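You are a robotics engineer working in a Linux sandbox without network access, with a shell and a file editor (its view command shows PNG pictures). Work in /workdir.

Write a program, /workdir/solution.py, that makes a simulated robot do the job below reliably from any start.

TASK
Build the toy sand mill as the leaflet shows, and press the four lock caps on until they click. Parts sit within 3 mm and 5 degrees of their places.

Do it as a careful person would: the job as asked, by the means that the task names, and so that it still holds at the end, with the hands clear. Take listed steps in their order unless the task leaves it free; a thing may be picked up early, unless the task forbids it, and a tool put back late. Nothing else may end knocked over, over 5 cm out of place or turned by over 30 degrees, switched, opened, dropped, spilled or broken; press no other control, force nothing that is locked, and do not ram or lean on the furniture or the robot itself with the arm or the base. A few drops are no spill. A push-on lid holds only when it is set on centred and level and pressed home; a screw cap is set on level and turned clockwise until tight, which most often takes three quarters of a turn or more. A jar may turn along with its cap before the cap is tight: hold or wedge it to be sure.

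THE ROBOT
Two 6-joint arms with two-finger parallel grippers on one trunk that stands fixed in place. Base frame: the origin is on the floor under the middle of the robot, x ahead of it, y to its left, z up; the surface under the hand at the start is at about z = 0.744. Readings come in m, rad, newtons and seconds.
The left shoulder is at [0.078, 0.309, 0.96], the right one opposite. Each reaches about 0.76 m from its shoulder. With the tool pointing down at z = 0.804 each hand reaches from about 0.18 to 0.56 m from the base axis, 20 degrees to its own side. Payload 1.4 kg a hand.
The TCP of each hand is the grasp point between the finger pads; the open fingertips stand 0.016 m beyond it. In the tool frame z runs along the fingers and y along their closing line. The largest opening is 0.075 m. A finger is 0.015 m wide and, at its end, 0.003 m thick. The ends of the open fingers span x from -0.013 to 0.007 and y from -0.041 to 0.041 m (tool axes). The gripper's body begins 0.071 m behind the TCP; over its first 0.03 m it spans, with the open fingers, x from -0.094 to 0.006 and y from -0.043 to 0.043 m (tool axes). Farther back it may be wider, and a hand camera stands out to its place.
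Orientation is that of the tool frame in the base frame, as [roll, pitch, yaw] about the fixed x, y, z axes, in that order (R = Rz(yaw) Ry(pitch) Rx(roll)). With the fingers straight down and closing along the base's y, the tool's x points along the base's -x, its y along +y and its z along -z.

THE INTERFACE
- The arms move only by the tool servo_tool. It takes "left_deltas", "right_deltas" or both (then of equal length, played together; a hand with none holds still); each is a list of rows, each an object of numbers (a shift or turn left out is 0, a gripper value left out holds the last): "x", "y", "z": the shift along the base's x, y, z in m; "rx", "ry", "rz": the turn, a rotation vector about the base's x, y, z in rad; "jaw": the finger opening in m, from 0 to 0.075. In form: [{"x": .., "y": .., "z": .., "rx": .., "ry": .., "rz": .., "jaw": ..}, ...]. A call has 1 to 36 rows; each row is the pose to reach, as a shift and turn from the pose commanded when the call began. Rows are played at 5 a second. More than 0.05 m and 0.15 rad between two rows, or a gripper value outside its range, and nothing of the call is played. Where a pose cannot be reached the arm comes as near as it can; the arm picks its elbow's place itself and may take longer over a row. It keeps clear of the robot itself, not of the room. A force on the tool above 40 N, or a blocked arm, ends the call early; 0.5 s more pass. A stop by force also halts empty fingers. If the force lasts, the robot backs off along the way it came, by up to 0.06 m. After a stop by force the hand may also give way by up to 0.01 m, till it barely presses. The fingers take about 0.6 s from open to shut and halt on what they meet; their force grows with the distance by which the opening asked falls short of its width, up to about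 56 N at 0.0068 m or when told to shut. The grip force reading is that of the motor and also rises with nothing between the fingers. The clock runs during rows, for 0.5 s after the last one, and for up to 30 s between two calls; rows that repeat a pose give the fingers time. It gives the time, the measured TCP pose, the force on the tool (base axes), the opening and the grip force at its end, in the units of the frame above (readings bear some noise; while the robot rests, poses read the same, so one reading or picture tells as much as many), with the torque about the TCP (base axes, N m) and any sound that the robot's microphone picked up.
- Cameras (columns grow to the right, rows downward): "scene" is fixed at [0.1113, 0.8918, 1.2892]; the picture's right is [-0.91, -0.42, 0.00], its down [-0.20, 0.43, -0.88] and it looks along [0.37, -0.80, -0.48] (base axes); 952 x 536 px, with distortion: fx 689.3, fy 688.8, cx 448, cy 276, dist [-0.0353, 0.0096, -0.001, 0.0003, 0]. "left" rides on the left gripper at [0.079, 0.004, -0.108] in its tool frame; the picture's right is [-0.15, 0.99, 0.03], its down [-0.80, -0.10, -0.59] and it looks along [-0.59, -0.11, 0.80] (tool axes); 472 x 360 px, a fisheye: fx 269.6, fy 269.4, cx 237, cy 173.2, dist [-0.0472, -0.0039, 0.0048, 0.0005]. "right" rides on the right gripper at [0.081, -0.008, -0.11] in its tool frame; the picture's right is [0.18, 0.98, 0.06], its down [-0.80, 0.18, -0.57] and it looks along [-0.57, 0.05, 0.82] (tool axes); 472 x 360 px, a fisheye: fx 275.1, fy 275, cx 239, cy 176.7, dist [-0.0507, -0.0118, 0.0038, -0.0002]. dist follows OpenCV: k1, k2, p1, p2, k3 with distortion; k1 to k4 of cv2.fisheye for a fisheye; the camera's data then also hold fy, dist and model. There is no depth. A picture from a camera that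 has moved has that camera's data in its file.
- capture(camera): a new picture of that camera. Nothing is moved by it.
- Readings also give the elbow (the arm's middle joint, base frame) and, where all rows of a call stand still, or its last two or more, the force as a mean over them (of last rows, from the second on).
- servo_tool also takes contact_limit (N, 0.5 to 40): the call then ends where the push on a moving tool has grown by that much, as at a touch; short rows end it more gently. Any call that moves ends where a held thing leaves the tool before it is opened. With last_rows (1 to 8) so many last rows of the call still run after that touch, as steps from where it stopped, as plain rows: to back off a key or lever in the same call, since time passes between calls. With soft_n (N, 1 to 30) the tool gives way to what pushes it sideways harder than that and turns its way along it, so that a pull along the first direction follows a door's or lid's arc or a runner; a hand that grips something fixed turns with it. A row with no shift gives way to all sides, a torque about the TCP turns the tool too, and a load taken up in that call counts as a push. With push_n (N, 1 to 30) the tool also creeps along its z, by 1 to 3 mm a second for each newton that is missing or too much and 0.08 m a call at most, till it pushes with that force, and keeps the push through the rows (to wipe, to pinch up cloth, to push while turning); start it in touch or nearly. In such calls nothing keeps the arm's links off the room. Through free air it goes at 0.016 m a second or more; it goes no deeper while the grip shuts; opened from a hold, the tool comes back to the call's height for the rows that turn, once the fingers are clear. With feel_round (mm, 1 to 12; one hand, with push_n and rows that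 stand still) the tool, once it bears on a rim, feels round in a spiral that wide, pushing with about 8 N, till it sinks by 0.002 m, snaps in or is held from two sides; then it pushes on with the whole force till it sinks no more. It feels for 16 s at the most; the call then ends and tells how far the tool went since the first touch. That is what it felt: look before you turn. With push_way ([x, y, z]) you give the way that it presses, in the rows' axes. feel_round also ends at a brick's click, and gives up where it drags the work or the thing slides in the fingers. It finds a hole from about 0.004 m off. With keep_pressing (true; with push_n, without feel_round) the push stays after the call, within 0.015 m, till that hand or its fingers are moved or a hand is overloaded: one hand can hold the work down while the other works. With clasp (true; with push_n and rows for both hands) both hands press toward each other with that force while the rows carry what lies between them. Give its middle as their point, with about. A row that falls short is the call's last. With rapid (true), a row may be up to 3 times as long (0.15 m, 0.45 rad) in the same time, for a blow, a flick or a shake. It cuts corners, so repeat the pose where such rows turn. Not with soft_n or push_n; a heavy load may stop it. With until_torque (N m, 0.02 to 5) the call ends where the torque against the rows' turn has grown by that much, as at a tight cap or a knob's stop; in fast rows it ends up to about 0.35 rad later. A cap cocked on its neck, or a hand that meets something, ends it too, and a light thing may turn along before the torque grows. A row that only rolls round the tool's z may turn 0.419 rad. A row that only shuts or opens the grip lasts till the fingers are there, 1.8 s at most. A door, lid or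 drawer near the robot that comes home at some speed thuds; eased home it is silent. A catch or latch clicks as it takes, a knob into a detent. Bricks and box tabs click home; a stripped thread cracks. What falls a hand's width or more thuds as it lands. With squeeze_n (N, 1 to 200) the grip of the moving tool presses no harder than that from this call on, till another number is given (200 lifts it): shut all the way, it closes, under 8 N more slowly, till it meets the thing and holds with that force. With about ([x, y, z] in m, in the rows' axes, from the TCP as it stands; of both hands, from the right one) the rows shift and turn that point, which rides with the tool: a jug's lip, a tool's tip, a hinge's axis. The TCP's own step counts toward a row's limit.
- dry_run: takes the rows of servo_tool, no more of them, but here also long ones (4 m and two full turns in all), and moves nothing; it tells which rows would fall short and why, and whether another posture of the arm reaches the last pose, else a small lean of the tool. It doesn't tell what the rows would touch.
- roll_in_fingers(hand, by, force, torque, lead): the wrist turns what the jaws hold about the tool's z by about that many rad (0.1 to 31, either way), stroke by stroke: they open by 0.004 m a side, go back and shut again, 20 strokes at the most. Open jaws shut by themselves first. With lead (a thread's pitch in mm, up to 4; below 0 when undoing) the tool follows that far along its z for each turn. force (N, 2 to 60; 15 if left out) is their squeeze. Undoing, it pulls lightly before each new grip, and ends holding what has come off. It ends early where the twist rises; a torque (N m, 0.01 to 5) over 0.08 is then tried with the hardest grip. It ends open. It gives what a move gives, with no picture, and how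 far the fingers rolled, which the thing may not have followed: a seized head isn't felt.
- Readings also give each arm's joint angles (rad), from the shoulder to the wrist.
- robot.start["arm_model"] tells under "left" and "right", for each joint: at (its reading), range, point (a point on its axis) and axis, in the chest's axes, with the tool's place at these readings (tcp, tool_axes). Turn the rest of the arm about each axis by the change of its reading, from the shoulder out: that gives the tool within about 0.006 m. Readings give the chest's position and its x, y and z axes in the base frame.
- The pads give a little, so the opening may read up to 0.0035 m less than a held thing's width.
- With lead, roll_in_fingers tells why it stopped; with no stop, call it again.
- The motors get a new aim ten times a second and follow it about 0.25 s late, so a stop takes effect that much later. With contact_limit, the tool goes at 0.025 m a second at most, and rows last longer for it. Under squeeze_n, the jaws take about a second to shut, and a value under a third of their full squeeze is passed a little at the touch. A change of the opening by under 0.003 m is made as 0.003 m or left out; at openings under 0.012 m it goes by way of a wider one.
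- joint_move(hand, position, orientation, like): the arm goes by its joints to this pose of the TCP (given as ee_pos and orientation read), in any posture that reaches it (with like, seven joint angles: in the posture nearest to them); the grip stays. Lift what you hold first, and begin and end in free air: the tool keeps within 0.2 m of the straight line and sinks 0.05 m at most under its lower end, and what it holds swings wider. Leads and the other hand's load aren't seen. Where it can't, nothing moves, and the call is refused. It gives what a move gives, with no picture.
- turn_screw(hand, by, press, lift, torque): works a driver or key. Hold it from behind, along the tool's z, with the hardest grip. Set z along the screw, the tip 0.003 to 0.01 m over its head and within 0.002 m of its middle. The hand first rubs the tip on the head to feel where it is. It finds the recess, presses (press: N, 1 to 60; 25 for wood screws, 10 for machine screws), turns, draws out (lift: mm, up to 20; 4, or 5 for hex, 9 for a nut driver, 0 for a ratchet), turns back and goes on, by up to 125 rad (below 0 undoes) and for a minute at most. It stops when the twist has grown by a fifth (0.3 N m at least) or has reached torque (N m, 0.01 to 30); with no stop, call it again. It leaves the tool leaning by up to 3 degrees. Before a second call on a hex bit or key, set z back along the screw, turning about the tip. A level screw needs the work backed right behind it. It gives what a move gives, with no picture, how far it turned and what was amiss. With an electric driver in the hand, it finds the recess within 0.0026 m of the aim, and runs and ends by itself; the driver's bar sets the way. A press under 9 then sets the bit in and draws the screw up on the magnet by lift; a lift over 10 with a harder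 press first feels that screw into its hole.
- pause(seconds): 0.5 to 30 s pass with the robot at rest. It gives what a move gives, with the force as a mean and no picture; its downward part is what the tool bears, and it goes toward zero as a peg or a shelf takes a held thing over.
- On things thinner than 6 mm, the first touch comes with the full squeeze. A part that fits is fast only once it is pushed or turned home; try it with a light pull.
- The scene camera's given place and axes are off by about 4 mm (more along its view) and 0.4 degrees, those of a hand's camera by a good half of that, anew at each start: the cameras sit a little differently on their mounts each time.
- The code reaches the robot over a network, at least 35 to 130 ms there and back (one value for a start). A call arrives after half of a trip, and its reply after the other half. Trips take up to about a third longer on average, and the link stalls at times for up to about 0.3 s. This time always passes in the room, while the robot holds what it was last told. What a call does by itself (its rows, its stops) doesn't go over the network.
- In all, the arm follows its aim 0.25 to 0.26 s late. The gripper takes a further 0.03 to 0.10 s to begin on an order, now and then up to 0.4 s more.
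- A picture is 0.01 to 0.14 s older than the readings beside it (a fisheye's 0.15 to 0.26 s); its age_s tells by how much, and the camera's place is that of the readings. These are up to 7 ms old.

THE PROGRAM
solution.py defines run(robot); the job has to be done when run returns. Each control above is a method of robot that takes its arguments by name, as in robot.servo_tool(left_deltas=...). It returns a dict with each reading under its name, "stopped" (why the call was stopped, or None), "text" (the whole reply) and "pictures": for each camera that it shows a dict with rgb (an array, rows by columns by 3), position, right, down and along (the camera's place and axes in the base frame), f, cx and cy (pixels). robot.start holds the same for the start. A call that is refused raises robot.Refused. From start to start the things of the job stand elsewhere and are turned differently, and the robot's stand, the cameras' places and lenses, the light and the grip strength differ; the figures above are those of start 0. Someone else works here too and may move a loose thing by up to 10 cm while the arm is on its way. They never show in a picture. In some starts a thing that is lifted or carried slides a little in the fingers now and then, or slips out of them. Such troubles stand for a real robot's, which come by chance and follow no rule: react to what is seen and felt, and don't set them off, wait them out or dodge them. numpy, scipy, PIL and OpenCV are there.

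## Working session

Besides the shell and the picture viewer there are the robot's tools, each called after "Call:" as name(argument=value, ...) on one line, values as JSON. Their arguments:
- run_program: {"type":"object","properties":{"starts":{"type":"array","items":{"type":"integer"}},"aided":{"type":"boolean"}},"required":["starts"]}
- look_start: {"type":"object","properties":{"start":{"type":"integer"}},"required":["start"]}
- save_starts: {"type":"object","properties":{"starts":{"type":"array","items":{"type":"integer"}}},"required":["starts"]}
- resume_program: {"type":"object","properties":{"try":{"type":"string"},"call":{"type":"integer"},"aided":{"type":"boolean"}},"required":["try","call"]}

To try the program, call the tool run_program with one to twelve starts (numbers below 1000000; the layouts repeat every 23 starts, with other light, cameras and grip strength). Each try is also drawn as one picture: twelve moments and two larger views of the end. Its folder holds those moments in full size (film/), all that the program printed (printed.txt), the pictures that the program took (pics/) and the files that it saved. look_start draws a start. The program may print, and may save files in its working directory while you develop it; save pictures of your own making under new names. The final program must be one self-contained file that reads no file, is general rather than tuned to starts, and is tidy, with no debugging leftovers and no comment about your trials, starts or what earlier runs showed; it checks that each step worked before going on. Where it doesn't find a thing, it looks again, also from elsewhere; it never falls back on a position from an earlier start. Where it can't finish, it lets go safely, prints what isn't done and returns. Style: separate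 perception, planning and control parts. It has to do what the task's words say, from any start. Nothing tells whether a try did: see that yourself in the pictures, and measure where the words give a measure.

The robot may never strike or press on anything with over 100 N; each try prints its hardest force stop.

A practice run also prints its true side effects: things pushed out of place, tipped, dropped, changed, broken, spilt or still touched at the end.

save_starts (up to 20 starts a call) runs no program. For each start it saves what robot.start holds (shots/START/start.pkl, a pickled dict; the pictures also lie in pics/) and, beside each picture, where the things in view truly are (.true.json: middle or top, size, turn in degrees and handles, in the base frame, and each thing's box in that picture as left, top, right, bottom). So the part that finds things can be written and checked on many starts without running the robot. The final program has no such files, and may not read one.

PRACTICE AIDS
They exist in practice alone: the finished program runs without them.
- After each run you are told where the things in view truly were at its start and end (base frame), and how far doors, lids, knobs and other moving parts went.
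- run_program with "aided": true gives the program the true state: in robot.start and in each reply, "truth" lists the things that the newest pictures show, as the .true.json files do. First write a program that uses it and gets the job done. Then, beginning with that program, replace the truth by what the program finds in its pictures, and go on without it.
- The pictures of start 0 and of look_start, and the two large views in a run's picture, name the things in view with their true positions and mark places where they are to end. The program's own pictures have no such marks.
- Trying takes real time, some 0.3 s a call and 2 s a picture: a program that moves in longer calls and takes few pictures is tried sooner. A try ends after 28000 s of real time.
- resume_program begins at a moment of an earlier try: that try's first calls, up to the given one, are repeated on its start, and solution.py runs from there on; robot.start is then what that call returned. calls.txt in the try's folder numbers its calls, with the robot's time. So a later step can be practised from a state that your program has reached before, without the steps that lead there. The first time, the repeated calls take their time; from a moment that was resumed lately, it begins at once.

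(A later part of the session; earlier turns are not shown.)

```bash
cd /workdir && sed -n 1,330p src/d_world.py
```

```text
# ======================================================================================
# Perception: one Kalman filter over the parts, the cameras and the arms' true geometry
# ======================================================================================

Posture = collections.namedtuple("Posture", "joints lag gap gripping")


class Guess:
    """A pose, with the slopes of its twist by the filter's state."""

    def __init__(self, T, slopes):
        self.T, self.slopes = T, slopes

    def __matmul__(self, other):
        if isinstance(other, Guess):
            return Guess(self.T @ other.T, self.slopes + adjoint(self.T) @ other.slopes)
        return Guess(self.T @ other, self.slopes)

    def inverse(self):
        T = inverse(self.T)
        return Guess(T, -adjoint(T) @ self.slopes)


class Node:
    """An uncertain pose: six numbers of the state shift it and turn it about a pivot."""

    def __init__(self, world, T, sigmas):
        self.world, self.index = world, world.allot(sigmas)
        self.reference, self.pivot = T, T[:3, 3]

    def reset(self, T, sigmas, pivot=None):
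        self.reference, self.pivot = T, T[:3, 3] if pivot is None else np.asarray(pivot, float)
        self.world.x[self.index] = 0
        self.world.P[self.index] = self.world.P[:, self.index] = 0
        self.loosen(sigmas)

    def loosen(self, sigmas):
        self.world.P[self.index, self.index] += np.square(sigmas)

    def guess(self):
        x = self.world.x[self.index]
        slopes = np.zeros((6, len(self.world.x)))
        slopes[:, self.index] = adjoint(pose(self.pivot + x[:3]))
        return Guess(pose(self.pivot + x[:3], rot(x[3:])) @ shifted(self.reference, -self.pivot), slopes)


class ArmModel:
    """Where the tool truly is for given joint readings: offsets, sag, backlash and a wandering rest."""

    TERMS = np.array([[0.025, 0.02, 0.02, 0.055, 0.05, 0.06],       # offset
                      [0.004, 0.006, 0.006, 0.006, 0.006, 0.003],   # gain
                      [0, 0.0015, 0.0015, 0.002, 0.002, 0],         # sag per N m
                      [0, 0.002, 0.002, 0.002, 0.002, 0],           # backlash taken up by weight
                      [0.002, 0.0015, 0.0015, 0.002, 0.002, 0.002]])  # backlash taken up by friction
    WANDER = np.array([0.0013, 0.0012, 0.0015, 0.002, 0.002, 0.002])
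    MASSES = np.array([1.5, 1.0, 0.47, 0.4, 0.7])

    def __init__(self, world, kinematics, mount):
        self.world, self.kin, self.stated_mount = world, kinematics, mount
        self.terms, self.wander = world.allot(self.TERMS.ravel()), world.allot(self.WANDER)
        self.stand = Node(world, pose(kinematics.origin), [0.012, 0.012, 0.008, 0.012, 0.015, 0])
        self.flange = Node(world, np.eye(4), [0.0015, 0.001, 0.002, 0.004, 0.004, 0])
        self.mount = Node(world, mount, [0.002] * 3 + [0.004] * 3)

    def weight_torques(self, q):
        _, points, axes = self.kin.chain(q)
        centres = np.vstack([(points[1:5] + points[2:]) / 2, points[5] + 0.08 * axes[5]])
        moments = np.array([self.MASSES[max(j - 1, 0):] @ (centres[max(j - 1, 0):] - points[j]) for j in range(6)])
        return 9.81 * (moments[:, 0] * axes[:, 1] - moments[:, 1] * axes[:, 0])

    def corrected(self, q, lag):
        torques = self.weight_torques(q)
        features = np.array([np.ones(6), q - [0, 0.4, 1.4, 1, 0, 0], torques - [0, 6, 5, 0, 0, 0],
                             np.tanh(torques / [1, 0.3, 0.3, 0.08, 0.08, 1]), lag])
        x = self.world.x
        return q + (features * x[self.terms].reshape(-1, 6)).sum(0) + x[self.wander], features

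    def footing(self):
        return self.stand.guess() @ pose(-self.kin.origin)

    def tool(self, q, lag=np.zeros(6)):
        q, features = self.corrected(q, lag)
        T, points, axes = self.kin.chain(q)
        twists = np.vstack([np.cross(points, axes).T, axes.T])
        slopes = np.zeros((6, len(self.world.x)))
        slopes[:, self.terms] = np.tile(twists, len(features)) * features.ravel()
        slopes[:, self.wander] = twists
        return self.footing() @ Guess(T, slopes) @ self.flange.guess()

    def true_joints(self, T):
        """The true joint angles for one tool pose or a stack of them."""
        return self.kin.inverse(inverse(self.footing().T) @ T @ inverse(self.flange.guess().T))

    def slack(self, q):
        """Distance of true joint angles from the limits, which hold for the readings too."""
        return np.minimum(self.kin.slack(q), self.kin.slack(q - self.world.x[self.terms[:6]]))

    def joints_for(self, T, lag=np.zeros(6)):
        """Joint readings for a true tool pose, or for the nearest one that the arm reaches."""
        q = self.kin.nearest(T)
        for _ in range(3):
            q = self.kin.nearest(moved(T, difference(self.kin.forward(q), self.tool(q, lag).T)))
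        return q


class Part:
    """A part of the kit. Its holder is None on the table, a hand's name, or the part that it sits on."""

    def __init__(self, kind, node):
        self.kind, self.node, self.shape = kind, node, SHAPES[kind]
        self.holder, self.known, self.built = None, False, kind == "base"

    def play(self):
        """How far it may have moved unnoticed."""
        if self.holder in HANDS:
            return np.array([0.0015, 0.0005, 0.0015, 0.02, 0.04, 0.02])
        if self.holder is None:
            lean = 0.04 if self.kind in WHEELS else 0.002
            return np.array([0.002, 0.002, 0.0001, lean, lean, 0.03])
        return np.array([0.0006, 0.0006, 0.001, 0.012, 0.3 if self.kind in WHEELS else 0.012, 0.012])


class World:
    SIZE = 208
    BLUR = {"yellow": 0.3, "orange": 0.25, "dark": 0.5}

    def __init__(self, start):
        self.x, self.P, self.used = np.zeros(self.SIZE), np.zeros((self.SIZE, self.SIZE)), 0
        self.table = Node(self, pose([0, 0, 0.742]), [0, 0, 0.008, 0, 0, 0])
        self.size_index = self.allot([0.025])[0]
        self.swell = dict(zip(("scene",) + HANDS, self.allot([0.15] * 3)))
        self.x[list(self.swell.values())] = -0.18
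        stated = {name: Picture(name, data, {}).stated for name, data in start["pictures"].items()}
        self.scene_camera = Node(self, stated["scene"], [0.005] * 3 + [0.008] * 3)
        self.arms = {h: ArmModel(self, Kinematics(h, start), inverse(read_pose(start, h)) @ stated[h]) for h in HANDS}
        self.parts = [Part(kind, Node(self, np.eye(4), [0] * 6)) for kind, count in KIT.items() for _ in range(count)]
        self.base = self.parts[0]
        self.postures, self.tints, self.first_doubt = {}, {name: [] for name in stated}, self.P.copy()

    def allot(self, sigmas):
        index = np.arange(self.used, self.used + len(sigmas))
        self.P[index, index] = np.square(sigmas)
        self.used += len(sigmas)
        return index

    @property
    def scale(self):
        return 1 + self.x[self.size_index]

    @property
    def table_height(self):
        return self.table.guess().T[2, 3]

    def known(self):
        return [part for part in self.parts if part.known and (part.holder is not self.base or self.base.known)]

    def held(self, hand):
        return next((part for part in self.known() if part.holder == hand), None)

    def frame(self, holder, cache=None):
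        cache = {} if cache is None else cache
        if holder not in cache:
            if holder is None:
                cache[holder] = self.table.guess()
            elif holder in HANDS:
                cache[holder] = self.arms[holder].tool(*self.postures[holder][:2])
            else:
                cache[holder] = self.frame(holder.holder, cache) @ holder.node.guess()
        return cache[holder]

    def where(self, thing):
        """Pose of a part or of a hand's tool."""
        return self.frame(thing).T

    def scene(self):
        return [(part, self.where(part)) for part in self.known()]

    def attach(self, part, holder, T, doubt=1.0, pivot=None):
        """From now on the part rides on this holder, at about this pose in the room."""
        local = inverse(self.where(holder)) @ T
        part.holder, part.known = holder, True
        part.node.reset(local, part.play() * doubt, pivot)

    def lay(self, part, T, doubt=2.0):
        """Take the part to rest on the table, turned like this pose."""
        lowest = apply(T, part.shape.corners * self.scale)[:, 2].min()
        free = 8 if part.kind in WHEELS or T[2, 2] < 0.95 else 1
        self.attach(part, None, shifted(T, EZ * (self.table_height - lowest)),
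                    np.array([doubt, doubt, free, min(free, 3), min(free, 3), doubt]))

    def advance(self, postures):
        """Take in new readings; what the arm models don't explain changes as the joints move."""
        for hand, posture in postures.items():
            travel = np.abs(posture.joints - self.postures.get(hand, posture).joints)
            kept = np.exp(-travel / 0.12 - min(travel.max() / 0.04, 0.1))
            index = self.arms[hand].wander
            self.x[index] *= kept
            self.P[index] *= kept[:, None]
            self.P[:, index] *= kept
            self.P[index, index] += (1 - kept ** 2) * ArmModel.WANDER ** 2
        self.postures = dict(postures)

    def view(self, picture):
        """The camera's pose, and each body's owner, kind and pose in the camera."""
        cache = {}
        if picture.name == "scene":
            camera = self.scene_camera.guess()
        else:
            camera = self.frame(picture.name, cache) @ self.arms[picture.name].mount.guess()
        eye = camera.inverse()
        things = [(part, part.kind, eye @ self.frame(part, cache)) for part in self.known()]
        for hand, posture in self.postures.items():
            tool = eye @ self.frame(hand, cache)
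            things += [(hand, "finger+", tool @ pose(EY * posture.gap / 2)),
                       (hand, "finger-", tool @ pose(-EY * posture.gap / 2)), (None, "palm", tool)]
            if hand != picture.name:
                points = self.arms[hand].kin.chain(posture.joints)[1]
                things.append((None, "bracket", tool))
                for kind, a, b in zip(("link", "link", "wrist"), points[1:], points[2:]):
                    things.append((None, kind, eye @ pose(a, turning(EZ, b - a))))
        return camera.T, things

    def bodies(self, things):
        return [(kind, guess.T, self.scale if kind in KIT else 1.0) for _, kind, guess in things]

    def learn_table(self, picture):
        tint, tints = picture.table_tint(self.table_height), self.tints[picture.name]
        if tint is not None:
            tints.append(tint)
        picture.table = np.median(tints or [USUAL_TABLE], 0)

    def observe(self, picture, watched=()):
        """Fit the state to a picture. Parts that don't match are sought in widening circles, and then left out.
        Whether a part has moved in a hand is for that hand's camera to tell."""
        self.advance(picture.postures)
        picture.camera = self.view(picture)[0]
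        self.learn_table(picture)
        x, P, strikes = self.x, self.P, collections.Counter()
        afar = [part for part in self.parts if part.holder in HANDS and part.holder != picture.name]
        for _ in range(5):
            self.x, self.P = x.copy(), P.copy()
            for part, count in strikes.items():
                part.node.loosen(part.play() * (0, 1, 3.5, 0)[count])
            ignored = [part for part in strikes if strikes[part] == 3]
            posterior, misfits = self.fit(picture, ignored)
            odd = [part for part, misfit in misfits.items() if part not in ignored
                   and (misfit > 22 or ((part in watched or strikes[part]) and shown([picture], part) is False))]
            if not odd:
                break
            strikes.update({part: 3 if part in afar else 1 for part in odd})
        self.P = posterior
        for part in ignored:
            picture.matches[part] = (picture.matches.get(part, (0,))[0] * (part not in afar), 0.0)

    def fit(self, picture, ignored):
        """An iterated filter update on the edges. Gives the new covariance and each part's misfit."""
        prior, limit = self.x.copy(), None
        posterior, misfits = self.P, {}
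        for _ in range(9):
            things = self.view(picture)[1]
            bodies = self.bodies(things)
            outline = Outline(picture, bodies, [i for i, thing in enumerate(things) if self.telling(picture, *thing)])
            if not len(outline.body):
                break
            reach = self.reach(picture, outline, things)
            if limit is None:
                limit = min(reach.max(), 18.0)
                sure = np.percentile(np.append(reach[outline.body < len(self.known())], 50), 20)
                if sure > 14:
                    outline.common_shift(picture, bodies, min(1.5 * sure, 50))
            reach = np.clip(reach, 2.5, max(limit, 2.5))
            outline.seek(picture, bodies, reach)
            for again in range(2):
                things = self.view(picture)[1] if again else things
                H, g, misfits = self.normal_equations(picture, outline, things, reach, ignored)
                posterior = np.linalg.solve(np.eye(self.SIZE) + self.P @ H, self.P)
                self.x = prior - posterior @ (g + H @ (prior - self.x))
            if limit <= 2.5:
                break
            limit /= 1.7
        picture.camera = self.view(picture)[0]
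        return (posterior + posterior.T) / 2, misfits

    def telling(self, picture, owner, kind, guess):
        """Whether a body's edges are of use. Seen edge on, the sieve's glossy face shows no colour."""
        if kind == "sieve":
            return abs(unit(guess.T[:3, 3]) @ guess.T[:3, 2]) > 0.4
        return kind in KIT or (owner == picture.name and not self.postures[owner].gripping)

    def reach(self, picture, outline, things):
        """How far from each outline point its edge may lie, in pixels."""
        reach = np.zeros(len(outline.body))
        across = (picture.rays(outline.pixel + outline.normal) - unit(outline.point)) * picture.focal[0] ** 2
        across /= np.linalg.norm(outline.point, axis=1, keepdims=True)
        slopes = np.c_[across, np.cross(outline.point, across)]
        for index in np.unique(outline.body):
            own, twist = outline.body == index, things[index][2].slopes
            variance = ((slopes[own] @ (twist @ self.P @ twist.T)) * slopes[own]).sum(1)
            reach[own] = 2.5 + 2.5 * np.sqrt(np.abs(variance))
        return reach

    def normal_equations(self, picture, outline, things, reach, ignored):
        H, g, misfits = np.zeros_like(self.P), np.zeros_like(self.x), {}
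        swell = self.swell[picture.name]
        picture.matches = {}
        for index in np.unique(outline.body):
            owner, kind, guess = things[index]
            is_part = kind in KIT
            residual, slopes, weight, matched = outline.equations(index, guess.T, self.scale if is_part else 1.0,
                                                                  self.x[swell], reach[outline.body == index] / 4)
            share = matched.mean()
            h, pull = slopes.T * weight @ slopes, slopes.T @ (weight * residual)
            damping = np.linalg.inv(np.eye(8) + h @ self.shared_error(picture, kind, guess.T))
            h, pull = damping @ h, damping @ pull
            chain = np.vstack([guess.slopes, np.zeros((2, self.SIZE))])
            chain[6, self.size_index] = chain[7, swell] = is_part
            trusted = share > 0.4 and len(residual) >= 6 and owner not in ignored
            if is_part:
                own = chain[:, owner.node.index] * owner.play()
                misfits[owner] = trusted * (pull @ own) @ np.linalg.solve(own.T @ h @ own + np.eye(6), pull @ own)
                picture.matches[owner] = (len(residual), share)
            if trusted:
                H += chain.T @ h @ chain
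                g += chain.T @ pull
        return H, g, misfits

    def shared_error(self, picture, kind, T):
        """Covariance of the error that all edges of one body have in common."""
```

```bash
cd /workdir && sed -n 331,640p src/d_world.py
```

```text
        shape = SHAPES[kind]
        centre = apply(T, shape.centre)
        pixels = self.BLUR.get(PAINT.get(kind, "dark"), 0.15)
        shift = math.hypot(pixels * np.linalg.norm(centre) / picture.focal[0], 0.00007)
        about = np.eye(8)
        about[:6, :6] = adjoint(pose(centre))
        return about * np.square([shift] * 3 + [shift / shape.radius] * 3 + [0.001, pixels]) @ about.T

    def replay(self, pictures):
        """Estimate everything anew from these pictures, beginning at the present best guess."""
        now = self.postures
        self.P = self.first_doubt * 0.1
        for part in self.known():
            self.lay(part, self.where(part))
        for picture in pictures:
            self.observe(picture)
        self.advance(now)
        return self


# ======================================================================================
# Perception: finding parts on the table
# ======================================================================================

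class Finder:
    """Looks for parts that aren't known yet in pictures whose cameras' poses are."""

    def __init__(self, world, pictures):
        self.world, self.pictures = world, pictures
        self.likes, self.robot_bodies = [], []
        now = world.postures
        for picture in pictures:
            world.postures = picture.postures
            robot = [body for body in world.bodies(world.view(picture)[1]) if body[0] not in KIT]
            self.robot_bodies.append(robot)
            self.likes.append(self.colour_maps(picture, robot))
        world.postures = now

    @staticmethod
    def colour_maps(picture, robot):
        """At half size: how much each pixel looks like each paint, and how much like none."""
        size = (picture.width // 2, picture.height // 2)
        rgb = cv2.resize(picture.rgb, size, interpolation=cv2.INTER_AREA).astype(np.float32)
        pixels = np.stack(np.meshgrid(np.arange(1.5, picture.width, 4), np.arange(1.5, picture.height, 4)), -1)
        hidden = (first_hits(robot, picture.rays(pixels.reshape(-1, 2)))[0] >= 0).reshape(pixels.shape[:2])
        clear = cv2.resize((picture.inside(pixels, 0) & ~hidden).astype(np.float32), size) > 0.9
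        colours = chroma(rgb)
        maps = {paint: likeness(colours, paint, picture.table) for paint in COLOURS}
        maps["none"] = (1 - np.max(list(maps.values()), axis=0)) * clear
        maps["white"] = likeness(colours, "white", picture.table) * np.clip((rgb.min(2) - 60) / 30, 0, 1) * clear
        maps["table"] = maps["none"] * (np.linalg.norm(colours - picture.table, axis=-1) < 0.085) * (rgb.max(2) > 55)
        return {name: (255 * value).astype(np.uint8) for name, value in maps.items()}

    def votes(self, points, names):
        """For points in the room, the sums of some colour maps over the pictures."""
        total = np.zeros((len(names), len(points)))
        for picture, maps in zip(self.pictures, self.likes):
            pixels = picture.locate(points)
            seen = np.flatnonzero(picture.inside(pixels, 1))
            u, v = ((pixels[seen] + 0.5) / 2).astype(int).T
            total[:, seen] += np.array([maps[name][v, u] for name in names]) / 255
        return total

    def support(self, points, paint):
        """From -1.5 to 1: whether the pictures agree that there is something of this paint at the points."""
        own, bare = self.votes(points, (paint, "none"))
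        bare = np.maximum(bare - own, 0) if paint == "white" else bare
        return (own - 1.5 * bare) / (own + bare + 0.7)

    def bare_table(self, spots):
        """Whether the pictures show the table top at these spots (x, y)."""
        table, bare = self.votes(level(spots, self.world.table_height), ("table", "none"))
        return table > 0.6 * bare + 0.2

    def table_top(self):
        """Spots on the table top (x, y), each with its distance from the edge and from things that aren't parts."""
        x, y = np.meshgrid(np.arange(0.17, 0.8, 0.015), np.arange(-0.8, 0.8, 0.015))
        spots = np.c_[x.ravel(), y.ravel()]
        top = self.bare_table(spots)
        for height in (0.005, 0.04):
            top |= self.taken(level(spots, self.world.table_height + height), 0.02)
        inland = ndimage.distance_transform_edt(ndimage.binary_closing(top.reshape(x.shape), np.ones((3, 3)))) * 0.015
        return np.dstack([x, y, inland])[::2, ::2][inland[::2, ::2] > 0]

    def hot_spots(self, kind, height):
        """Separate places on the table where something of this kind's paint shows at this height."""
        x, y = np.meshgrid(np.arange(0.1, 0.92, 0.008), np.arange(-0.95, 0.95, 0.008))
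        spots = level(np.c_[x.ravel(), y.ravel()], height)
        support = self.support(spots, PAINT[kind]).reshape(x.shape)
        support = ndimage.uniform_filter(support, {"base": 13, "deck": 9, "hopper": 4, "sieve": 3}.get(kind, 1)).ravel()
        spots, support = spots[support > -0.6], support[support > -0.6]
        support[self.taken(spots, 0.004) | (self.votes(spots, [PAINT[kind]])[0] < 0.3)] = -9
        radius = SHAPES[kind].radius
        around = self.bare_table((spots[:, None, :2] + circle(radius + 0.012, 12)).reshape(-1, 2))
        doubt = np.maximum(0.65 - around.reshape(-1, 12).mean(1), 0)
        if kind == "deck":
            doubt += np.maximum(self.support(spots + 0.09 * EZ, "white") + 0.3, 0)
        support -= doubt
        for _ in range(5):
            if support.max(initial=-9) < -0.8:
                return
            best = support.argmax()
            support[np.linalg.norm(spots - spots[best], axis=1) < max(0.8 * radius, 0.018)] = -9
            yield spots[best] * [1, 1, 0], doubt[best]

    def candidates(self, kind, lean, count):
        """The most promising poses of a part that rests with this lean."""
        world, shape = self.world, SHAPES[kind]
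        rest = pose(turn=rot(EX * lean))
        rest = shifted(rest, -apply(rest, shape.centre * world.scale))
        rest[2, 3] += world.table_height - apply(rest, shape.corners * world.scale)[:, 2].min()
        probes = apply(rest, shape.spread(28, 0.002) * world.scale)
        core = shape.spread(200, 0.002)
        core = apply(rest, core[np.linalg.norm(core - shape.centre, axis=1).argmin()] * world.scale)
        upright = abs(math.sin(lean)) < 0.01
        yaws = [0.0] if kind in ROUND and upright else np.radians(np.arange(0, 180 if upright else 360, 12))
        turned = np.array([probes @ rot(EZ * yaw).T for yaw in yaws])
        grid = level(np.array(list(itertools.product(range(-2, 3), repeat=2))), 0)
        scored = []
        for spot, doubt in self.hot_spots(kind, core[2]):
            spots = np.tile(spot, (len(yaws), 1))
            for step in np.array([0.3, 0.15, 0.06]) * min(shape.radius, 0.055):
                points = spots[:, None, None] + step * grid[:, None] + turned[:, None]
                score = self.support(points.reshape(-1, 3), PAINT[kind]).reshape(points.shape[:3]).mean(2)
                spots = spots + step * grid[(score - 0.001 * (grid ** 2).sum(1)).argmax(1)]
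            score = score.max(1)
            peaks = np.flatnonzero(score >= ndimage.maximum_filter1d(score, 5, mode="wrap"))
            peaks = peaks[np.argsort(-score[peaks])[:2]]
            scored += [(score[i] - doubt, spots[i], yaws[i]) for i in peaks if score[i] > -0.4]
        return [pose(spot, rot(EZ * yaw)) @ rest for _, spot, yaw in sorted(scored, key=lambda s: -s[0])[:count]]

    def taken(self, points, margin):
        return clearances(self.world, self.world.known(), points, margin + 0.001) < margin

    def refine(self, kind, T):
        """Slide and turn a pose onto the edges. Gives the pose, the share of matched edges and their number."""
        world = self.world
        centre = apply(T, SHAPES[kind].centre)
        others = [(part.kind, world.where(part)) for part in world.known()]
        views = []
        for picture, robot in zip(self.pictures, self.robot_bodies):
            eye = inverse(picture.camera)
            bodies = [(k, eye @ other, world.scale) for k, other in others] + robot
            if picture.inside(picture.locate(centre[None]))[0]:
                count = len(Outline(picture, [(kind, eye @ T, world.scale)] + bodies, [0]).body)
                views.append((count, picture, eye, bodies))
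        views = sorted((v for v in views if v[0] >= 8), key=lambda v: -v[0])[:4]
        shares, matched = [0.0], 0.0
        for reach in (9.0, 5.0, 3.0, 3.0) if views else ():
            H, g, shares, matched = np.diag([1e3, 1e3, 5.0]), np.zeros(3), [], 0.0
            for _, picture, eye, bodies in views:
                bodies = [(kind, eye @ T, world.scale)] + bodies
                outline = Outline(picture, bodies, [0])
                outline.seek(picture, bodies, reach)
                residual, slopes, weight, good = outline.equations(0, eye @ T, world.scale, -0.18, reach / 3.6)
                slopes = slopes[:, :6] @ adjoint(eye @ pose(T[:3, 3]))[:, [0, 1, 5]]
                shares.append(good.sum() / max(len(good), 1))
                matched += good.sum()
                H += slopes.T * weight @ slopes
                g += slopes.T @ (weight * residual)
            if np.mean(shares) < 0.3:
                break
            step = -np.linalg.solve(H, g)
            T = moved(T, np.array([step[0], step[1], 0, 0, 0, step[2]]))
        return T, float(np.mean(sorted(shares)[len(shares) // 3:])), matched

    def find(self, part, leans=(0.0,), least=0.62):
        """Try to make one part known."""
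        def best_of(candidates, best, enough):
            for T in candidates:
                if best[0] > enough:
                    break
                T, share, matched = self.refine(part.kind, T)
                inside = self.taken(apply(T, part.shape.spread(28, 0.002) * self.world.scale), -0.001).mean()
                if matched >= 18 and inside < 0.05 and share > best[0]:
                    best = share, T
            return best

        share, T = best_of((T for lean in leans for T in self.candidates(part.kind, lean, 5)), (0.4, None), 0.9)
        if T is not None and (part.kind not in ROUND or abs(T[2, 2]) < 0.99):
            centre = apply(T, part.shape.centre * self.world.scale)
            yaws = np.radians(np.arange(22.5, 180 if T[2, 2] > 0.99 else 360, 22.5))
            turned = (pose(centre, rot(EZ * yaw)) @ shifted(T, -centre) for yaw in yaws)
            share, T = best_of(turned, (share, T), 1.0 if part.kind == "deck" else 0.9)
        if share > least:
            self.world.lay(part, T)
        return part.known


def find_base(world, pictures):
    """Make the base known from the one picture that shows it best, and give that picture."""
    x, P, now = world.x.copy(), world.P.copy(), world.postures
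    best = (45, None, None)
    for picture in pictures:
        world.learn_table(picture)
    for picture in pictures:
        for T in Finder(world, [picture]).candidates("base", 0.0, 2):
            world.lay(world.base, T, 6.0)
            world.observe(picture)
            count, share = picture.matches.get(world.base, (0, 0.0))
            if share > 0.8 and abs(world.scale - 1) < 0.08:
                best = max(best, (count * share ** 3, picture, T), key=lambda b: b[0])
            world.x, world.P, world.postures, world.base.known = x.copy(), P.copy(), now, False
            picture.camera = picture.stated
        if best[0] > 90:
            break
    if best[1] is not None:
        world.lay(world.base, best[2], 6.0)
    return best[1]


def make_map(world, pictures):
    """Calibrate the cameras on the base, then find the other parts and calibrate on them too."""
    now = world.postures
    if not world.base.known:
        seed = find_base(world, pictures)
        if seed is None:
            return
        centre = world.where(world.base)[None, :3, 3]
        off_centre = lambda p: (p is not seed) * np.linalg.norm((p.locate(centre)[0] - p.middle) / p.focal + [0, 0.25])
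        for picture in sorted(pictures, key=off_centre):
            x, P = world.x.copy(), world.P.copy()
            world.observe(picture)
            count, share = picture.matches.get(world.base, (0, 0.0))
            if count < 25 or share < 0.7:
                world.x, world.P = x, P
                picture.matches = {}
    for least in (0.7, 0.62):
        for picture in pictures:
            world.advance(picture.postures)
            if len(picture.matches) < 3:
                picture.camera = world.view(picture)[0]
        finder = Finder(world, pictures)
        for part in world.parts:
            if not part.known:
                finder.find(part, least=least)
        world.replay(sorted(pictures, key=lambda p: p.name != "scene"))
        if len(world.known()) == len(world.parts):
            break
    world.advance(now)


def regain(world, part, pictures):
    """Move a part's believed pose to where, some way around, its silhouette covers its colour best."""
    rng, shape, scale = np.random.default_rng(0), part.shape, world.scale
    local, holder, paint = part.node.guess().T, world.where(part.holder), PAINT[part.kind]
    centre, views = apply(local, shape.centre * scale), []
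    for picture in pictures:
        camera, things = world.view(picture)
        others = [body for thing, body in zip(things, world.bodies(things)) if thing[0] is not part]
        eye = inverse(camera) @ holder
        rays = unit(apply(eye, centre + (shape.radius + 0.015) * rng.uniform(-1, 1, (900, 3))))
        rays = rays[picture.inside(picture.project(rays))]
        if len(rays):
            which, depth = first_hits(others, rays)
            gain = likeness(chroma(picture.sample(picture.project(rays)[None])[0]), paint, picture.table) - 0.5
            explained = np.array([PAINT.get(body[0]) == paint for body in others] + [False])[which]
            views.append((eye, rays, depth, np.where(explained, np.minimum(gain, 0), gain)))

    def varied(step):
        step = step * part.play()
        return pose(centre + step[:3], rot(step[3:])) @ shifted(local, -centre)

    def loss(step):
        T = varied(step)
        return 0.01 * step @ step - sum(gain[first_hits([(part.kind, eye @ T, scale)], rays)[1] < depth].sum()
                                        for eye, rays, depth, gain in views)

    steps = rng.normal(0, 9, (80, 6))
    for _ in range(12):
        best = np.array(sorted(steps, key=loss)[:12])
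        steps = np.vstack([best[:3], rng.multivariate_normal(best.mean(0), 1.4 * np.cov(best.T) + 0.1 * np.eye(6), 45)])
    world.attach(part, part.holder, holder @ varied(steps[0]), 1.5)


def track(world, pictures, parts):
    """Follow parts through pictures of one moment. Gives those that are neither where they were nor near there."""
    def observe():
        for picture in pictures:
            world.observe(picture, parts)

    observe()
    for part in sorted(parts, key=lambda part: part is not world.base):
        if shown(pictures, part) is False:
            dbg("      regain", part.kind)  # dev
            before = world.x.copy(), world.P.copy(), part.node.reference, part.node.pivot
            regain(world, part, pictures)
            observe()
            if not shown(pictures, part):
                world.x, world.P, part.node.reference, part.node.pivot = before
                yield part


def clearances(world, parts, points, far):
    """Each point's distance from the nearest of these parts, up to a limit."""
    nearest, scale = np.full(len(points), float(far)), world.scale
    for part in parts:
        T = world.where(part)
        middle = apply(T, part.shape.centre * scale)
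        near = np.flatnonzero(((points - middle) ** 2).sum(1) < (part.shape.radius * scale + far) ** 2)
        if len(near):
            distance = part.shape.distance(apply(inverse(T), points[near]) / scale) * scale
            nearest[near] = np.minimum(nearest[near], distance)
    return nearest
```

```bash
cd /workdir && sed -n 1,260p src/e_plan.py
```

```text
# ======================================================================================
# Planning: where the parts belong
# ======================================================================================

class Seat:
    """A part's place in the mill: its spot over the base (mm), and the points of other seats that carry it."""

    ENTRY = {"short": PIN_HEIGHT, "tall": PIN_HEIGHT, "deck": PIN_HEIGHT, "cap": PIN_HEIGHT - DECK_THICKNESS,
             "big": 14.0, "small": 14.0, "hopper": COLLAR_TOP - DECK_THICKNESS, "sieve": HOPPER_HEIGHT - LEDGE_HEIGHT}

    def __init__(self, kind, spot, anchors):
        self.kind, self.spot, self.anchors, self.part = kind, np.array(spot, float), anchors, None
        self.entry = self.ENTRY.get(kind, 0) * MM

    def nominal(self, world):
        return world.where(world.base) @ pose(self.spot * MM * world.scale)

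    def actual(self, world):
        """The pose that fits the carrying parts as they really stand."""
        T, size = self.nominal(world), MM * world.scale
        if any(seat.part is None for seat, _ in self.anchors):
            return T
        wanted = np.array([(x, y, self.spot[2]) - self.spot for _, (x, y) in self.anchors]) * size
        found = np.array([apply(inverse(T) @ world.where(seat.part), point + (self.spot - seat.spot) * size)
                          for (seat, _), point in zip(self.anchors, wanted)])
        a, b = wanted - wanted.mean(0), found - found.mean(0)
        turn = rot(EZ * math.atan2(np.cross(a, b)[:, 2].sum(), (a * b).sum() + 1e-9))
        return T @ pose(found.mean(0) - turn @ wanted.mean(0), turn)

    def offset(self, world, part):
        """Distance and angle between a part and this seat, leaving out turns that don't matter."""
        T = inverse(self.actual(world)) @ world.where(part)
        axes = [1] if self.kind in WHEELS else [2] if self.kind in ROUND else [0, 1, 2]
        return np.linalg.norm(T[:3, 3]), math.acos(min(np.abs(np.diag(T)[axes]).min(), 1))


def leaflet(base):
    """The seats in the order of the leaflet's steps."""
    ground = Seat("base", (0, 0, 0), [])
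    ground.part = base
    seats, below, z = [], {1: ground, -1: ground}, PLATE_HEIGHT
    for frame, wheel in zip(FRAMES, WHEELS):
        below = {j: Seat(frame, (0, j * PIN_Y, z), [(below[j], (i * PIN_X, j * PIN_Y)) for i in (1, -1)]) for j in below}
        axle = Seat(wheel, (0, 0, z + BAR_TOP[frame] + AXLE_RADIUS), [(below[j], (0, j * PIN_Y)) for j in below])
        seats += [below[1], below[-1], axle]
        z += POST_HEIGHT[frame]
    pins = [(below[j], (i * PIN_X, j * PIN_Y)) for i, j in CORNERS]
    deck = Seat("deck", (0, 0, z), pins)
    caps = [Seat("cap", (x, y, z + DECK_THICKNESS), [(frame, (x, y))]) for frame, (x, y) in pins]
    hopper = Seat("hopper", (0, 0, z + DECK_THICKNESS + 1.5), [(deck, (0, 0))])
    return seats + [deck] + caps + [hopper, Seat("sieve", hopper.spot + LEDGE_HEIGHT * EZ, [(hopper, (0, 0))])]


def symmetries(kind):
    count = 24 if kind in ROUND else 2
    return np.array([pose(turn=rot(EZ * 2 * math.pi * k / count)) for k in range(count)])


# ======================================================================================
# Planning: room to move
# ======================================================================================

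class Obstacles:
    """The table, the robot's trunk and some parts at given poses, as points."""

    FAR = 0.03
    TRUNK = np.array([(x, y, z) for y in np.arange(-0.44, 0.441, 0.01)
                      for x, z in [(0.16, 0.78), (0.16, 0.8), (0.16, 0.82), (0.16, 0.84)]
                      + [(x, 0.86) for x in np.arange(0.06, 0.161, 0.02)]])

    def __init__(self, world, scene):
        self.world, self.table = world, world.table_height
        self.points = np.vstack([self.TRUNK] + [apply(T, part.shape.skin * world.scale) for part, T in scene])
        self.tree = cKDTree(self.points)

    def distance(self, shape, T, scale=1.0):
        near = self.tree.query_ball_point(apply(T, shape.centre * scale), shape.radius * scale + self.FAR)
        local = apply(inverse(T), self.points[near]) / scale
        local = local[((local > shape.low - self.FAR) & (local < shape.high + self.FAR)).all(1)]
        return min(shape.distance(local).min() * scale, self.FAR) if len(local) else self.FAR

    def height(self, shape, T, scale=1.0):
        return (shape.corners @ T[2, :3]).min() * scale + T[2, 3] - self.table

    def finger_room(self, tool, opening):
        return min(self.distance(SHAPES["finger+"], tool @ pose(EY * opening / 2)),
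                   self.distance(SHAPES["finger-"], tool @ pose(-EY * opening / 2)))

    def finger_height(self, tool, opening):
        return min(self.height(SHAPES["finger+"], tool @ pose(EY * opening / 2)),
                   self.height(SHAPES["finger-"], tool @ pose(-EY * opening / 2)))

    def room(self, hand, tool, opening, q=None):
        """The least distance between the arm and the obstacles; its bulky bodies count as 4 mm nearer."""
        arm = self.world.arms[hand]
        read, points, _ = arm.kin.chain(arm.true_joints(tool) if q is None else q)
        elbow, wrist, centre = apply(tool @ inverse(read), points[2:5])
        bodies = [("palm", tool), ("bracket", tool), ("wrist", pose(wrist, turning(EZ, centre - wrist))),
                  ("link", pose(elbow, turning(EZ, wrist - elbow)))]
        bulk = min(min(self.distance(SHAPES[kind], T) - 0.004, self.height(SHAPES[kind], T)) for kind, T in bodies)
        return min(bulk, self.finger_room(tool, opening))


def joint_line(a, b, step=0.07):
    return list(np.linspace(a, b, int(np.abs((b - a) * [1, 1, 1, 0.7, 0.6, 0.5]).max() / step) + 2)[1:])


def route(world, hand, goal, opening):
    """Joint angles along a way to the goal's joint angles: up, across and down, as low as is safe."""
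    arm, start = world.arms[hand], world.postures[hand].joints
    obstacles = Obstacles(world, [(part, T) for part, T in world.scene() if part.holder != hand])
    load = [(part.shape, part.node.guess().T) for part in world.known() if part.holder == hand]

    def room(q):
        tool = arm.tool(q).T
        rooms = [obstacles.room(hand, tool, opening, q), tool[2, 3] - (0.02 if load else 0.11) - obstacles.table]
        for shape, T in load:
            rooms += [obstacles.distance(shape, tool @ T, world.scale), obstacles.height(shape, tool @ T, world.scale)]
        return min(rooms)

    def rise(q, height):
        way, T = [q], arm.kin.forward(q)
        while T[2, 3] < height - 0.01:
            T = shifted(T, 0.02 * EZ)
            way.append(arm.kin.nearest(T))
        return way

    best = (-np.inf, None)
    lowest = min(arm.kin.forward(q)[2, 3] for q in (start, goal))
    for height in np.arange(lowest, max(lowest, obstacles.table + 0.36) + 0.01, 0.04):
        up, down = rise(start, height), rise(goal, height)[::-1]
        across = joint_line(up[-1], down[0])
        least = min(room(q) for q in [up[-1]] + across)
        best = max(best, (least, up[1:] + across + down[1:]), key=lambda b: b[0])
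        if least > 0.022:
            break
    return best[1]


# ======================================================================================
# Planning: how to hold a part, and where to take it
# ======================================================================================

PICK_SLACK, RELEASE_SLACK, WIDEST, PAD_GIVE = 0.02, 0.011, 0.075, 0.001
TILTS = np.radians([-45, -37, -30, -22, -12, 0, 10, 20, 30, 38, 45, 50, 55, 60, 64, 68, 72, 76, 80])
Handle = collections.namedtuple("Handle", "point axis is_round width overlap cost skews", defaults=[(0,)])
Move = collections.namedtuple("Move", "cost part hand hold goal action")


class Hold(collections.namedtuple("Hold", "T width cost way seated")):
    """The tool's pose in a part's frame before and after the fingers shut, and the side that it comes from.
    Without a width, the shut fingers only press on the part."""

    def opening(self, slack):
        return min(self.width + slack, WIDEST) if self.width else 0.0


def handles(kind):
    """Places to grip, in mm. The fingertips go past the point by the overlap."""
    if kind == "base":
        for i, j in CORNERS:
            yield Handle((i * PIN_X, j * PIN_Y, PLATE_HEIGHT + 7), EZ, True, 2 * PIN_RADIUS, 4.5, 0)
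    elif kind in FRAMES:
        yield Handle((0, 0, BAR_TOP[kind] - 6), EY, False, 9.5, 11, 0)
        for side in (1, -1):
            yield Handle((side * PIN_X, 0, POST_HEIGHT[kind] - 12), EZ, True, 2 * POST_RADIUS, 7, 2)
            yield Handle((side * PIN_X, 0, POST_HEIGHT[kind] + 7), EZ, True, 2 * PIN_RADIUS, 5.5, 12)
    elif kind in WHEELS:
        yield Handle((0, 0, 0), EY, False, 2 * DRUM_HALF, -5 - DRUM_RADIUS[kind] / 4, 0)
        for side in (1, -1):
            yield Handle((0, side * 38, 0), EY, True, 2 * AXLE_RADIUS, 8, 8, (0, 0.4, -0.4))
    elif kind == "hopper":
        yield Handle((0, 0, SPOUT_HEIGHT / 2), EZ, True, 2 * SPOUT_RADIUS, 4, 3)
        for way in level(unit(circle(1, 24)), 0):
            yield Handle((HOPPER_RADIUS - 1) * way + HOPPER_HEIGHT * EZ, way, False, HOPPER_WALL, 4.2, 0)
    elif kind == "sieve":
        yield Handle((0, 0, 15), EZ, True, 2 * KNOB_RADIUS, 8.5, 0)
        yield Handle((0, 0, 1), EZ, True, 2 * SIEVE_RADIUS, 8, 3)
    elif kind == "cap":
        yield Handle((0, 0, 8), EZ, True, 2 * CAP_RADIUS, 5.7, 0)
        yield Handle((0, 0, CAP_HEIGHT / 2), EZ, False, CAP_HEIGHT, 6.5, 3)
    else:
        yield Handle((0, 0, COLLAR_TOP - 4), EZ, True, 2 * COLLAR_RADIUS, 8.5, 0)


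def tool_turn(line, up, tilt):
    """Tool axes with this closing line, tilted about it from pointing down; and that downward direction."""
    down = unit(line * (up @ line) - up)
    back, cos, sin = skew(line) @ down, math.cos(tilt), math.sin(tilt)
    return np.array([cos * back + sin * down, line, cos * down - sin * back]).T, down


def holds(kind, up, scale):
    """Ways to hold a part with a level closing line; up is given in the part's frame."""
    found = []
    for point, axis, is_round, width, overlap, cost, skews in handles(kind):
        if not is_round:
            lines = [axis, -axis] if abs(axis @ up) < 0.4 else []
        elif abs(axis @ up) > 0.9:
            lines = [rot(axis * k * math.pi / 12) @ EX for k in range(24)]
        else:
            lines = [unit(np.cross(axis, up)) * side for side in (1, -1)]
        point, way = np.array(point) * scale * MM, EZ if width == HOPPER_WALL else up
        for line, tilt in itertools.product(lines, TILTS):
            R, down = tool_turn(line, way, tilt)
            sink = overlap - 6 * math.cos(tilt) - TIP_HALF * abs(math.sin(tilt))
            tip = overlap * R[:, 2] if overlap < 0 else 6 * R[:, 2] + sink * down
            T = pose((tip - TIP_LENGTH * R[:, 2]) * MM, R)
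            hold = Hold(pose(point) @ T, width * MM * scale, cost, way, pose(point) @ T)
            found += [hold._replace(T=pose(point, rot(up * angle)) @ T, cost=cost + 15 * abs(angle)) for angle in skews]
    return found


def touches(kind, up, scale):
    """Ways to press the shut fingertips on the top of a low part."""
    if kind in ("deck", "sieve") and up[2] > 0.9:
        points = level(circle(40, 12), DECK_THICKNESS) if kind == "deck" else level(circle(24, 12), 2.3)
    elif kind == "cap":
        points = [CAP_HEIGHT * EZ if up[2] > 0.9 else 6 * EZ + CAP_RADIUS * up]
    elif kind in FRAMES and up[2] < 0.5:
        points = [(x, 0, z) + POST_RADIUS * up for x in (PIN_X, -PIN_X) for z in (8, POST_HEIGHT[kind] - 8)]
    else:
        points = []
    found, side = [], unit(np.cross(up, EX))
    for k, tilt, roll in itertools.product(range(24), TILTS[TILTS > 0.7], (0, math.pi / 2, -math.pi / 2)):
        R = tool_turn(rot(up * k * math.pi / 12) @ side, up, tilt)[0]
        corner = R @ [TIP_HALF if roll == 0 else 2.8, 0, TIP_LENGTH]
        for point in points:
            T = pose((point * scale - corner) * MM, R @ rot(EZ * roll))
            found.append(Hold(T, 0.0, 0.0, up, T))
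    return found


class Planner:
    """Plans moves for one part, held or not, in a scene: a list of parts with their poses."""

    RELAY_COST, DRAG = 2.0, 0.05
    RIGHTING = {"cap": (0, 12, 25), "hopper": (0, 12), "sieve": (40, 60)}

    def __init__(self, world, part, scene):
        self.world, self.part, self.T = world, part, world.where(part)
        self.others = Obstacles(world, [(other, T) for other, T in scene if other is not part])
        self.own = Obstacles(world, [(part, np.eye(4))])
        self.rooms, self.fits = {}, {}
        if part.holder in HANDS:
            T = inverse(part.node.guess().T)
            hold = Hold(T, world.postures[part.holder].gap + PAD_GIVE, 0.0, EZ, T)
            self.hands, self.options, self.fits[T.tobytes()] = [part.holder], [hold], True
        else:
            self.hands, self.options = HANDS, holds(part.kind, self.T[2, :3], world.scale)

    @property
    def upright(self):
        return abs(self.T[2, 1]) < 0.35 if self.part.kind in WHEELS else self.T[2, 2] > 0.85

    def effort(self, hand, tools, weight=1.0):
        """The cost of reaching a stack of tool poses from above; it grows near limits and with odd tilts."""
        arm = self.world.arms[hand]
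```

```bash
cd /workdir && sed -n 261,505p src/e_plan.py
```

```text
        q = arm.true_joints(tools)
        slack = np.minimum(arm.slack(q), arm.slack(arm.true_joints(pose(0.025 * weight * EZ) @ tools)) + 0.02)
        tilt = np.degrees(np.arctan2(-tools[..., 2, 0], -tools[..., 2, 2]))
        cost = (np.maximum(0.35 - slack, 0) / 0.2) ** 2 + weight * ((tilt - 20) / 22) ** 2 + 0.1 * q[..., 5] ** 2
        cost += 0.5 * q[..., 4] ** 2 + 2 * np.maximum(q[..., 2] - 2.3, 0) + 0.4 * np.maximum(1.3 - q[..., 2], 0)
        return np.where(slack > 0.06, cost, np.inf)

    def squeeze(self, hand, hold, place, slack):
        """The cost of how narrow it is around the arm with this hold on the part at this pose."""
        if hold.seated.tobytes() not in self.fits:
            fingers = self.own.finger_room(hold.seated, hold.opening(0.005)) + 0.0015 * (hold.width == 0)
            self.fits[hold.seated.tobytes()] = fingers > 0.0005 and self.own.distance(SHAPES["palm"], hold.seated) > 0.002
        tool, opening = place @ hold.T, hold.opening(slack)
        if not self.fits[hold.seated.tobytes()] or self.others.finger_height(tool, opening) < 0.001:
            return np.inf
        key = (hand, slack, (tool.round(4) + 0.0).tobytes())
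        if key not in self.rooms:
            room = np.inf
            for lift in (0.004, 0.022, 0.045):
                if room > 0.002:
                    room = min(room, self.others.room(hand, shifted(tool, lift * EZ), opening))
            self.rooms[key] = room
        room = self.rooms[key]
        return (max(0.01 - room, 0) / 0.004) ** 2 if room > 0.002 else np.inf

    def best_holds(self, hands, options, places, count):
        """Each hand's cheapest holds that work at all places, as (cost, hand, hold, which alternative pose).
        A place is (its alternative poses, finger slack, weight)."""
        tools = [poses[:, None] @ np.reshape([hold.T for hold in options], (-1, 4, 4)) for poses, _, _ in places]
        best = []
        for hand in hands:
            found = []
            bound = sum(self.effort(hand, t, weight) + weight * np.array([hold.cost for hold in options])
                        for t, (_, _, weight) in zip(tools, places))
            for variant, index in zip(*np.unravel_index(np.argsort(bound, axis=None), bound.shape)):
                cost = bound[variant, index]
                if cost >= (found[-1][0] if len(found) == count else np.inf):
                    break
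                for poses, slack, _ in places:
                    if cost < np.inf:
                        cost += self.squeeze(hand, options[index], poses[variant % len(poses)], slack)
                if cost < np.inf:
                    found = sorted(found + [(cost, hand, options[index], variant)], key=lambda f: f[0])[:count]
            best += found
        return sorted(best, key=lambda f: f[0])

    def picks(self, count, options=None, places=()):
        """The best holds where the part is that also work at some further places."""
        options = self.options if options is None else options
        if self.part.holder not in HANDS:
            places = [(self.T[None], PICK_SLACK, 0.3), *places]
        return self.best_holds(self.hands, options, places, count) if places else [(0, self.hands[0], options[0], 0)]

    def endings(self, T):
        """The best holds for fitting the part at this pose."""
        options = [hold for hold in holds(self.part.kind, EZ, self.world.scale) if hold.cost < 5]
        return self.best_holds(HANDS, options, [(T[None], RELEASE_SLACK, 1.0)], 4)

    def to_seat(self, T, spots, regrip):
        """The first move of the cheapest way to this pose: straight there, or by a new grip on the way."""
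        goals, options = T @ symmetries(self.part.kind), [hold for hold in self.options if hold.cost < 5]
        moves = [Move(cost + 99 * regrip, self.part, hand, hold, goals[variant], "fit")
                 for cost, hand, hold, variant in self.picks(1, options, [(goals, RELEASE_SLACK, 1.0)])]
        if not moves or moves[0].cost > self.RELAY_COST + 0.5:
            moves.append(self.relay(self.picks(4), self.endings(T), spots))
        return cheapest(moves)

    def right(self, spots):
        """A move that stands a fallen part up, tips it a step toward that, or lays it where that can be done."""
        kind, up = self.part.kind, self.T[2, :3]
        natural = unit(up * [1, 0, 1]) if kind in WHEELS else EZ
        axis = unit(np.cross(up + 0.01 * EY, natural))
        leans = (95,) if kind == "hopper" and up[2] < -0.5 else self.RIGHTING.get(kind, (0,))
        moves, usable = [], []
        for index, lean in enumerate(leans):
            rest = self.resting(turning(natural, EZ) @ rot(axis * math.radians(lean)))
            usable = [hold for hold in self.options if self.clears_table(rest @ hold.seated, hold)]
            move = self.relay(self.picks(8, usable), None, spots, rest[:3, :3]) if usable else None
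            moves.append(move and move._replace(cost=move.cost + 0.5 * index))
        endings = [(hold.cost, hand, hold, 0) for hold in usable for hand in HANDS
                   if self.clears_table(self.T @ hold.T, hold)]
        return cheapest(moves) or self.relay(self.picks(4), endings, spots, self.T[:3, :3])

    def drag(self):
        """A move that draws a part which is too far for a grip toward the arm."""
        options, moves = touches(self.part.kind, self.T[2, :3], self.world.scale), []
        for hand in HANDS:
            goal = shifted(self.T, self.DRAG * unit((self.world.arms[hand].kin.origin - self.T[:3, 3]) * [1, 1, 0]))
            moves.append(self.slide(goal, options, [hand]))
        return cheapest(moves)

    def slide(self, goal, options, hands):
        if self.others.distance(self.part.shape, goal, self.world.scale) < 0.008:
            return None
        places = [(self.T[None], PICK_SLACK, 0.3), (goal[None], RELEASE_SLACK, 0.3)]
        return cheapest(Move(cost, self.part, hand, hold, goal, "slide")
                        for cost, hand, hold, _ in self.best_holds(hands, options, places, 1))

    def clears_table(self, tool, hold):
        heights = [self.others.height(SHAPES[kind], tool) for kind in ("palm", "bracket")]
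        return abs(tool[2, 1]) < 0.35 and min(heights + [self.others.finger_height(tool, hold.width)]) > 0.001

    def relay(self, starts, endings, spots, turn=None):
        """The cheapest move, if any, that takes the part by one of the starts and sets it down, upright or turned
        like this, where one of the endings (None: any hold) can be taken."""
        stands, crowding = self.stands(spots, np.eye(3) if turn is None else turn)
        if not starts or not len(stands) or endings == []:
            return None
        turns = symmetries(self.part.kind)[::3 if self.part.kind in ROUND else 1] if turn is None else [np.eye(4)]
        legs = [(RELEASE_SLACK, [(cost, hand, hold._replace(T=hold.seated)) for cost, hand, hold, _ in starts]),
                (PICK_SLACK, [(cost, hand, hold._replace(T=T @ hold.T)) for cost, hand, hold, _ in endings or []
                              for T in turns])][:2 if endings else 1]
        costs = [np.array([cost + self.effort(hand, stands @ hold.T, 0.3) for cost, hand, hold in choices])
                 for _, choices in legs]
        bound, best = self.RELAY_COST + crowding + sum(leg.min(0) for leg in costs), None
        for index in np.argsort(bound)[:150]:
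            cost, chosen = bound[index], [leg[:, index].argmin() for leg in costs]
            if cost >= (best.cost if best else np.inf):
                break
            for (slack, choices), choice in zip(legs, chosen):
                cost += self.squeeze(*choices[choice][1:], stands[index], slack)
            best = cheapest([best, Move(cost, self.part, *starts[chosen[0]][1:3], stands[index], "relay")])
        return best

    def resting(self, turn):
        """The pose in which the part, turned like this, touches the table with its middle over the origin."""
        shape, scale = self.part.shape, self.world.scale
        x, y, _ = turn @ shape.centre * scale
        return pose([-x, -y, self.world.table_height - (shape.corners @ turn[2]).min() * scale], turn)

    def stands(self, spots, turn):
        """Poses in which the part could be set on the table, and the cost of their nearness to other things."""
        rest = self.resting(turn)
        radius = np.hypot(*apply(rest, self.part.shape.corners * self.world.scale).T[:2]).max()
        spots = spots[spots[:, 2] > radius + 0.015, :2]
        gaps = cKDTree(self.others.points[:, :2]).query(spots)[0] - radius
        spots, gaps = spots[gaps > 0.012], gaps[gaps > 0.012]
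        to_mill = np.linalg.norm(spots - self.world.where(self.world.base)[:2, 3], axis=1)
        crowding = np.maximum(0.045 - gaps, 0) * 20 + np.maximum(0.16 + radius - to_mill, 0) * 10 + to_mill
        yaws = np.array([pose(turn=rot(EZ * yaw)) @ rest for yaw in np.radians(np.arange(0, 360, 20))])
        stands = np.tile(yaws, (len(spots), 1, 1, 1))
        stands[..., :2, 3] += spots[:, None]
        return stands.reshape(-1, 4, 4), np.repeat(crowding, len(yaws))


def cheapest(moves):
    return min((move for move in moves if move and move.cost < np.inf), key=lambda move: move.cost, default=None)


class Foreman:
    """Chooses the next move: what has to be done ahead for later steps first, then the leaflet's next step."""

    BASE_SHIFT, BASE_TURN = 0.035, math.radians(22)

    def __init__(self, world, seats):
        self.world, self.seats, self.spots = world, seats, np.zeros((0, 3))
        self.helped, self.base_origin = collections.Counter(), None

    def next_move(self, seat, regrip):
        world, scene = self.world, self.world.scene()
        held = [part for part, _ in scene if part.holder in HANDS]
        if not held:
            move = self.base_move() or self.early_move()
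            if move is not None:
                self.helped[move.part] += 1
                return move
        planners = [Planner(world, part, scene) for part in held or self.loose() if part.kind == seat.kind]
        planners = [planner for planner in planners if planner.part.holder is world.base] or planners
        return cheapest(planner.to_seat(seat.actual(world), self.spots, regrip) if held or planner.upright
                        else planner.right(self.spots) for planner in planners)

    def loose(self):
        return [part for part in self.world.known() if not part.built]

    def future(self, base):
        """The steps to come with the base at this pose: each one's part, goal and the mill as it stands by then."""
        world, loose = self.world, self.loose()
        carry = base @ inverse(world.where(world.base))
        mill = [(part, carry @ T) for part, T in world.scene() if part.built]
        for seat in self.seats:
            part = next((part for part in loose if part.kind == seat.kind), None)
            if seat.part is None and part is not None:
                loose.remove(part)
                yield part, carry @ seat.nominal(world), mill
                mill = mill + [(part, carry @ seat.nominal(world))]

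    def base_move(self):
        """Slide the bare base a little if some seat is hard or impossible to reach."""
        world, base = self.world, self.world.base
        if any(part.holder is base for part in world.known()) or self.helped[base] >= 3:
            return None

        def hardest(T):
            return max(min([ending[0] for ending in Planner(world, part, mill).endings(goal)], default=99)
                       for part, goal, mill in self.future(T))

        origin = self.base_origin = world.where(base) if self.base_origin is None else self.base_origin
        now, planner, moves = hardest(world.where(base)), Planner(world, base, world.scene()), []
        for hand, share, turn in itertools.product(HANDS, (1, 0), (-1, 0, 1)) if now > 5 else ():
            way = unit((world.arms[hand].kin.origin - origin[:3, 3]) * [1, 1, 0])
            goal = moved(origin, np.r_[way * share * self.BASE_SHIFT, EZ * turn * self.BASE_TURN])
            move = planner.slide(goal, planner.options, HANDS)
            moves.append(move and move._replace(cost=hardest(goal) + 0.1 * move.cost))
        return cheapest(move for move in moves if move and move.cost < now - 1)

    def early_move(self):
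        """Fetch a part that couldn't be taken when its turn comes."""
        steps = list(self.future(self.world.where(self.world.base)))
        for index, (part, _, mill) in enumerate(steps):
            waiting = [(other, self.world.where(other)) for other, _, _ in steps[index:] if other.kind != part.kind]
            if not Planner(self.world, part, mill + waiting).picks(1):
                move = self.fetch(part, steps, self.spots, 2)
                if move is not None and self.helped[move.part] < 8:
                    return move
        return None

    def fetch(self, part, steps, spots, depth):
        """Bring a part to a handy place, or else take away something that is in the way of that."""
        world, scene = self.world, self.world.scene()
        goal, mill = next((goal, mill) for other, goal, mill in steps if other is part)
        planner, alone = Planner(world, part, scene), Planner(world, part, steps[0][2])
        if planner.picks(1):
            if not planner.upright:
                return planner.right(spots)
            return Planner(world, part, scene + mill).relay(planner.picks(4), Planner(world, part, mill).endings(goal), spots)
        wish = cheapest(Move(cost, part, hand, hold, alone.T, "relay") for cost, hand, hold, _ in alone.picks(1))
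        if wish is None and planner.drag():
            return planner.drag()
        wish = wish or alone.drag()
        if wish is None or not depth:
            return None
        lane = np.linspace(alone.T[:2, 3], world.arms[wish.hand].kin.origin[:2], 30)[:12]
        spots = spots[cKDTree(lane).query(spots[:, :2])[0] > 0.12]
        for other, _, _ in steps:
            obstacle = Obstacles(world, [(other, world.where(other))])
            room = min(min(obstacle.room(wish.hand, shifted(T @ wish.hold.T, 0.004 * EZ), wish.hold.opening(PICK_SLACK)),
                           obstacle.distance(part.shape, T, world.scale) - 0.006) for T in (alone.T, wish.goal))
            move = self.fetch(other, steps, spots, depth - 1) if other is not part and room <= 0.002 else None
            if move is not None:
                return move
        return None
```

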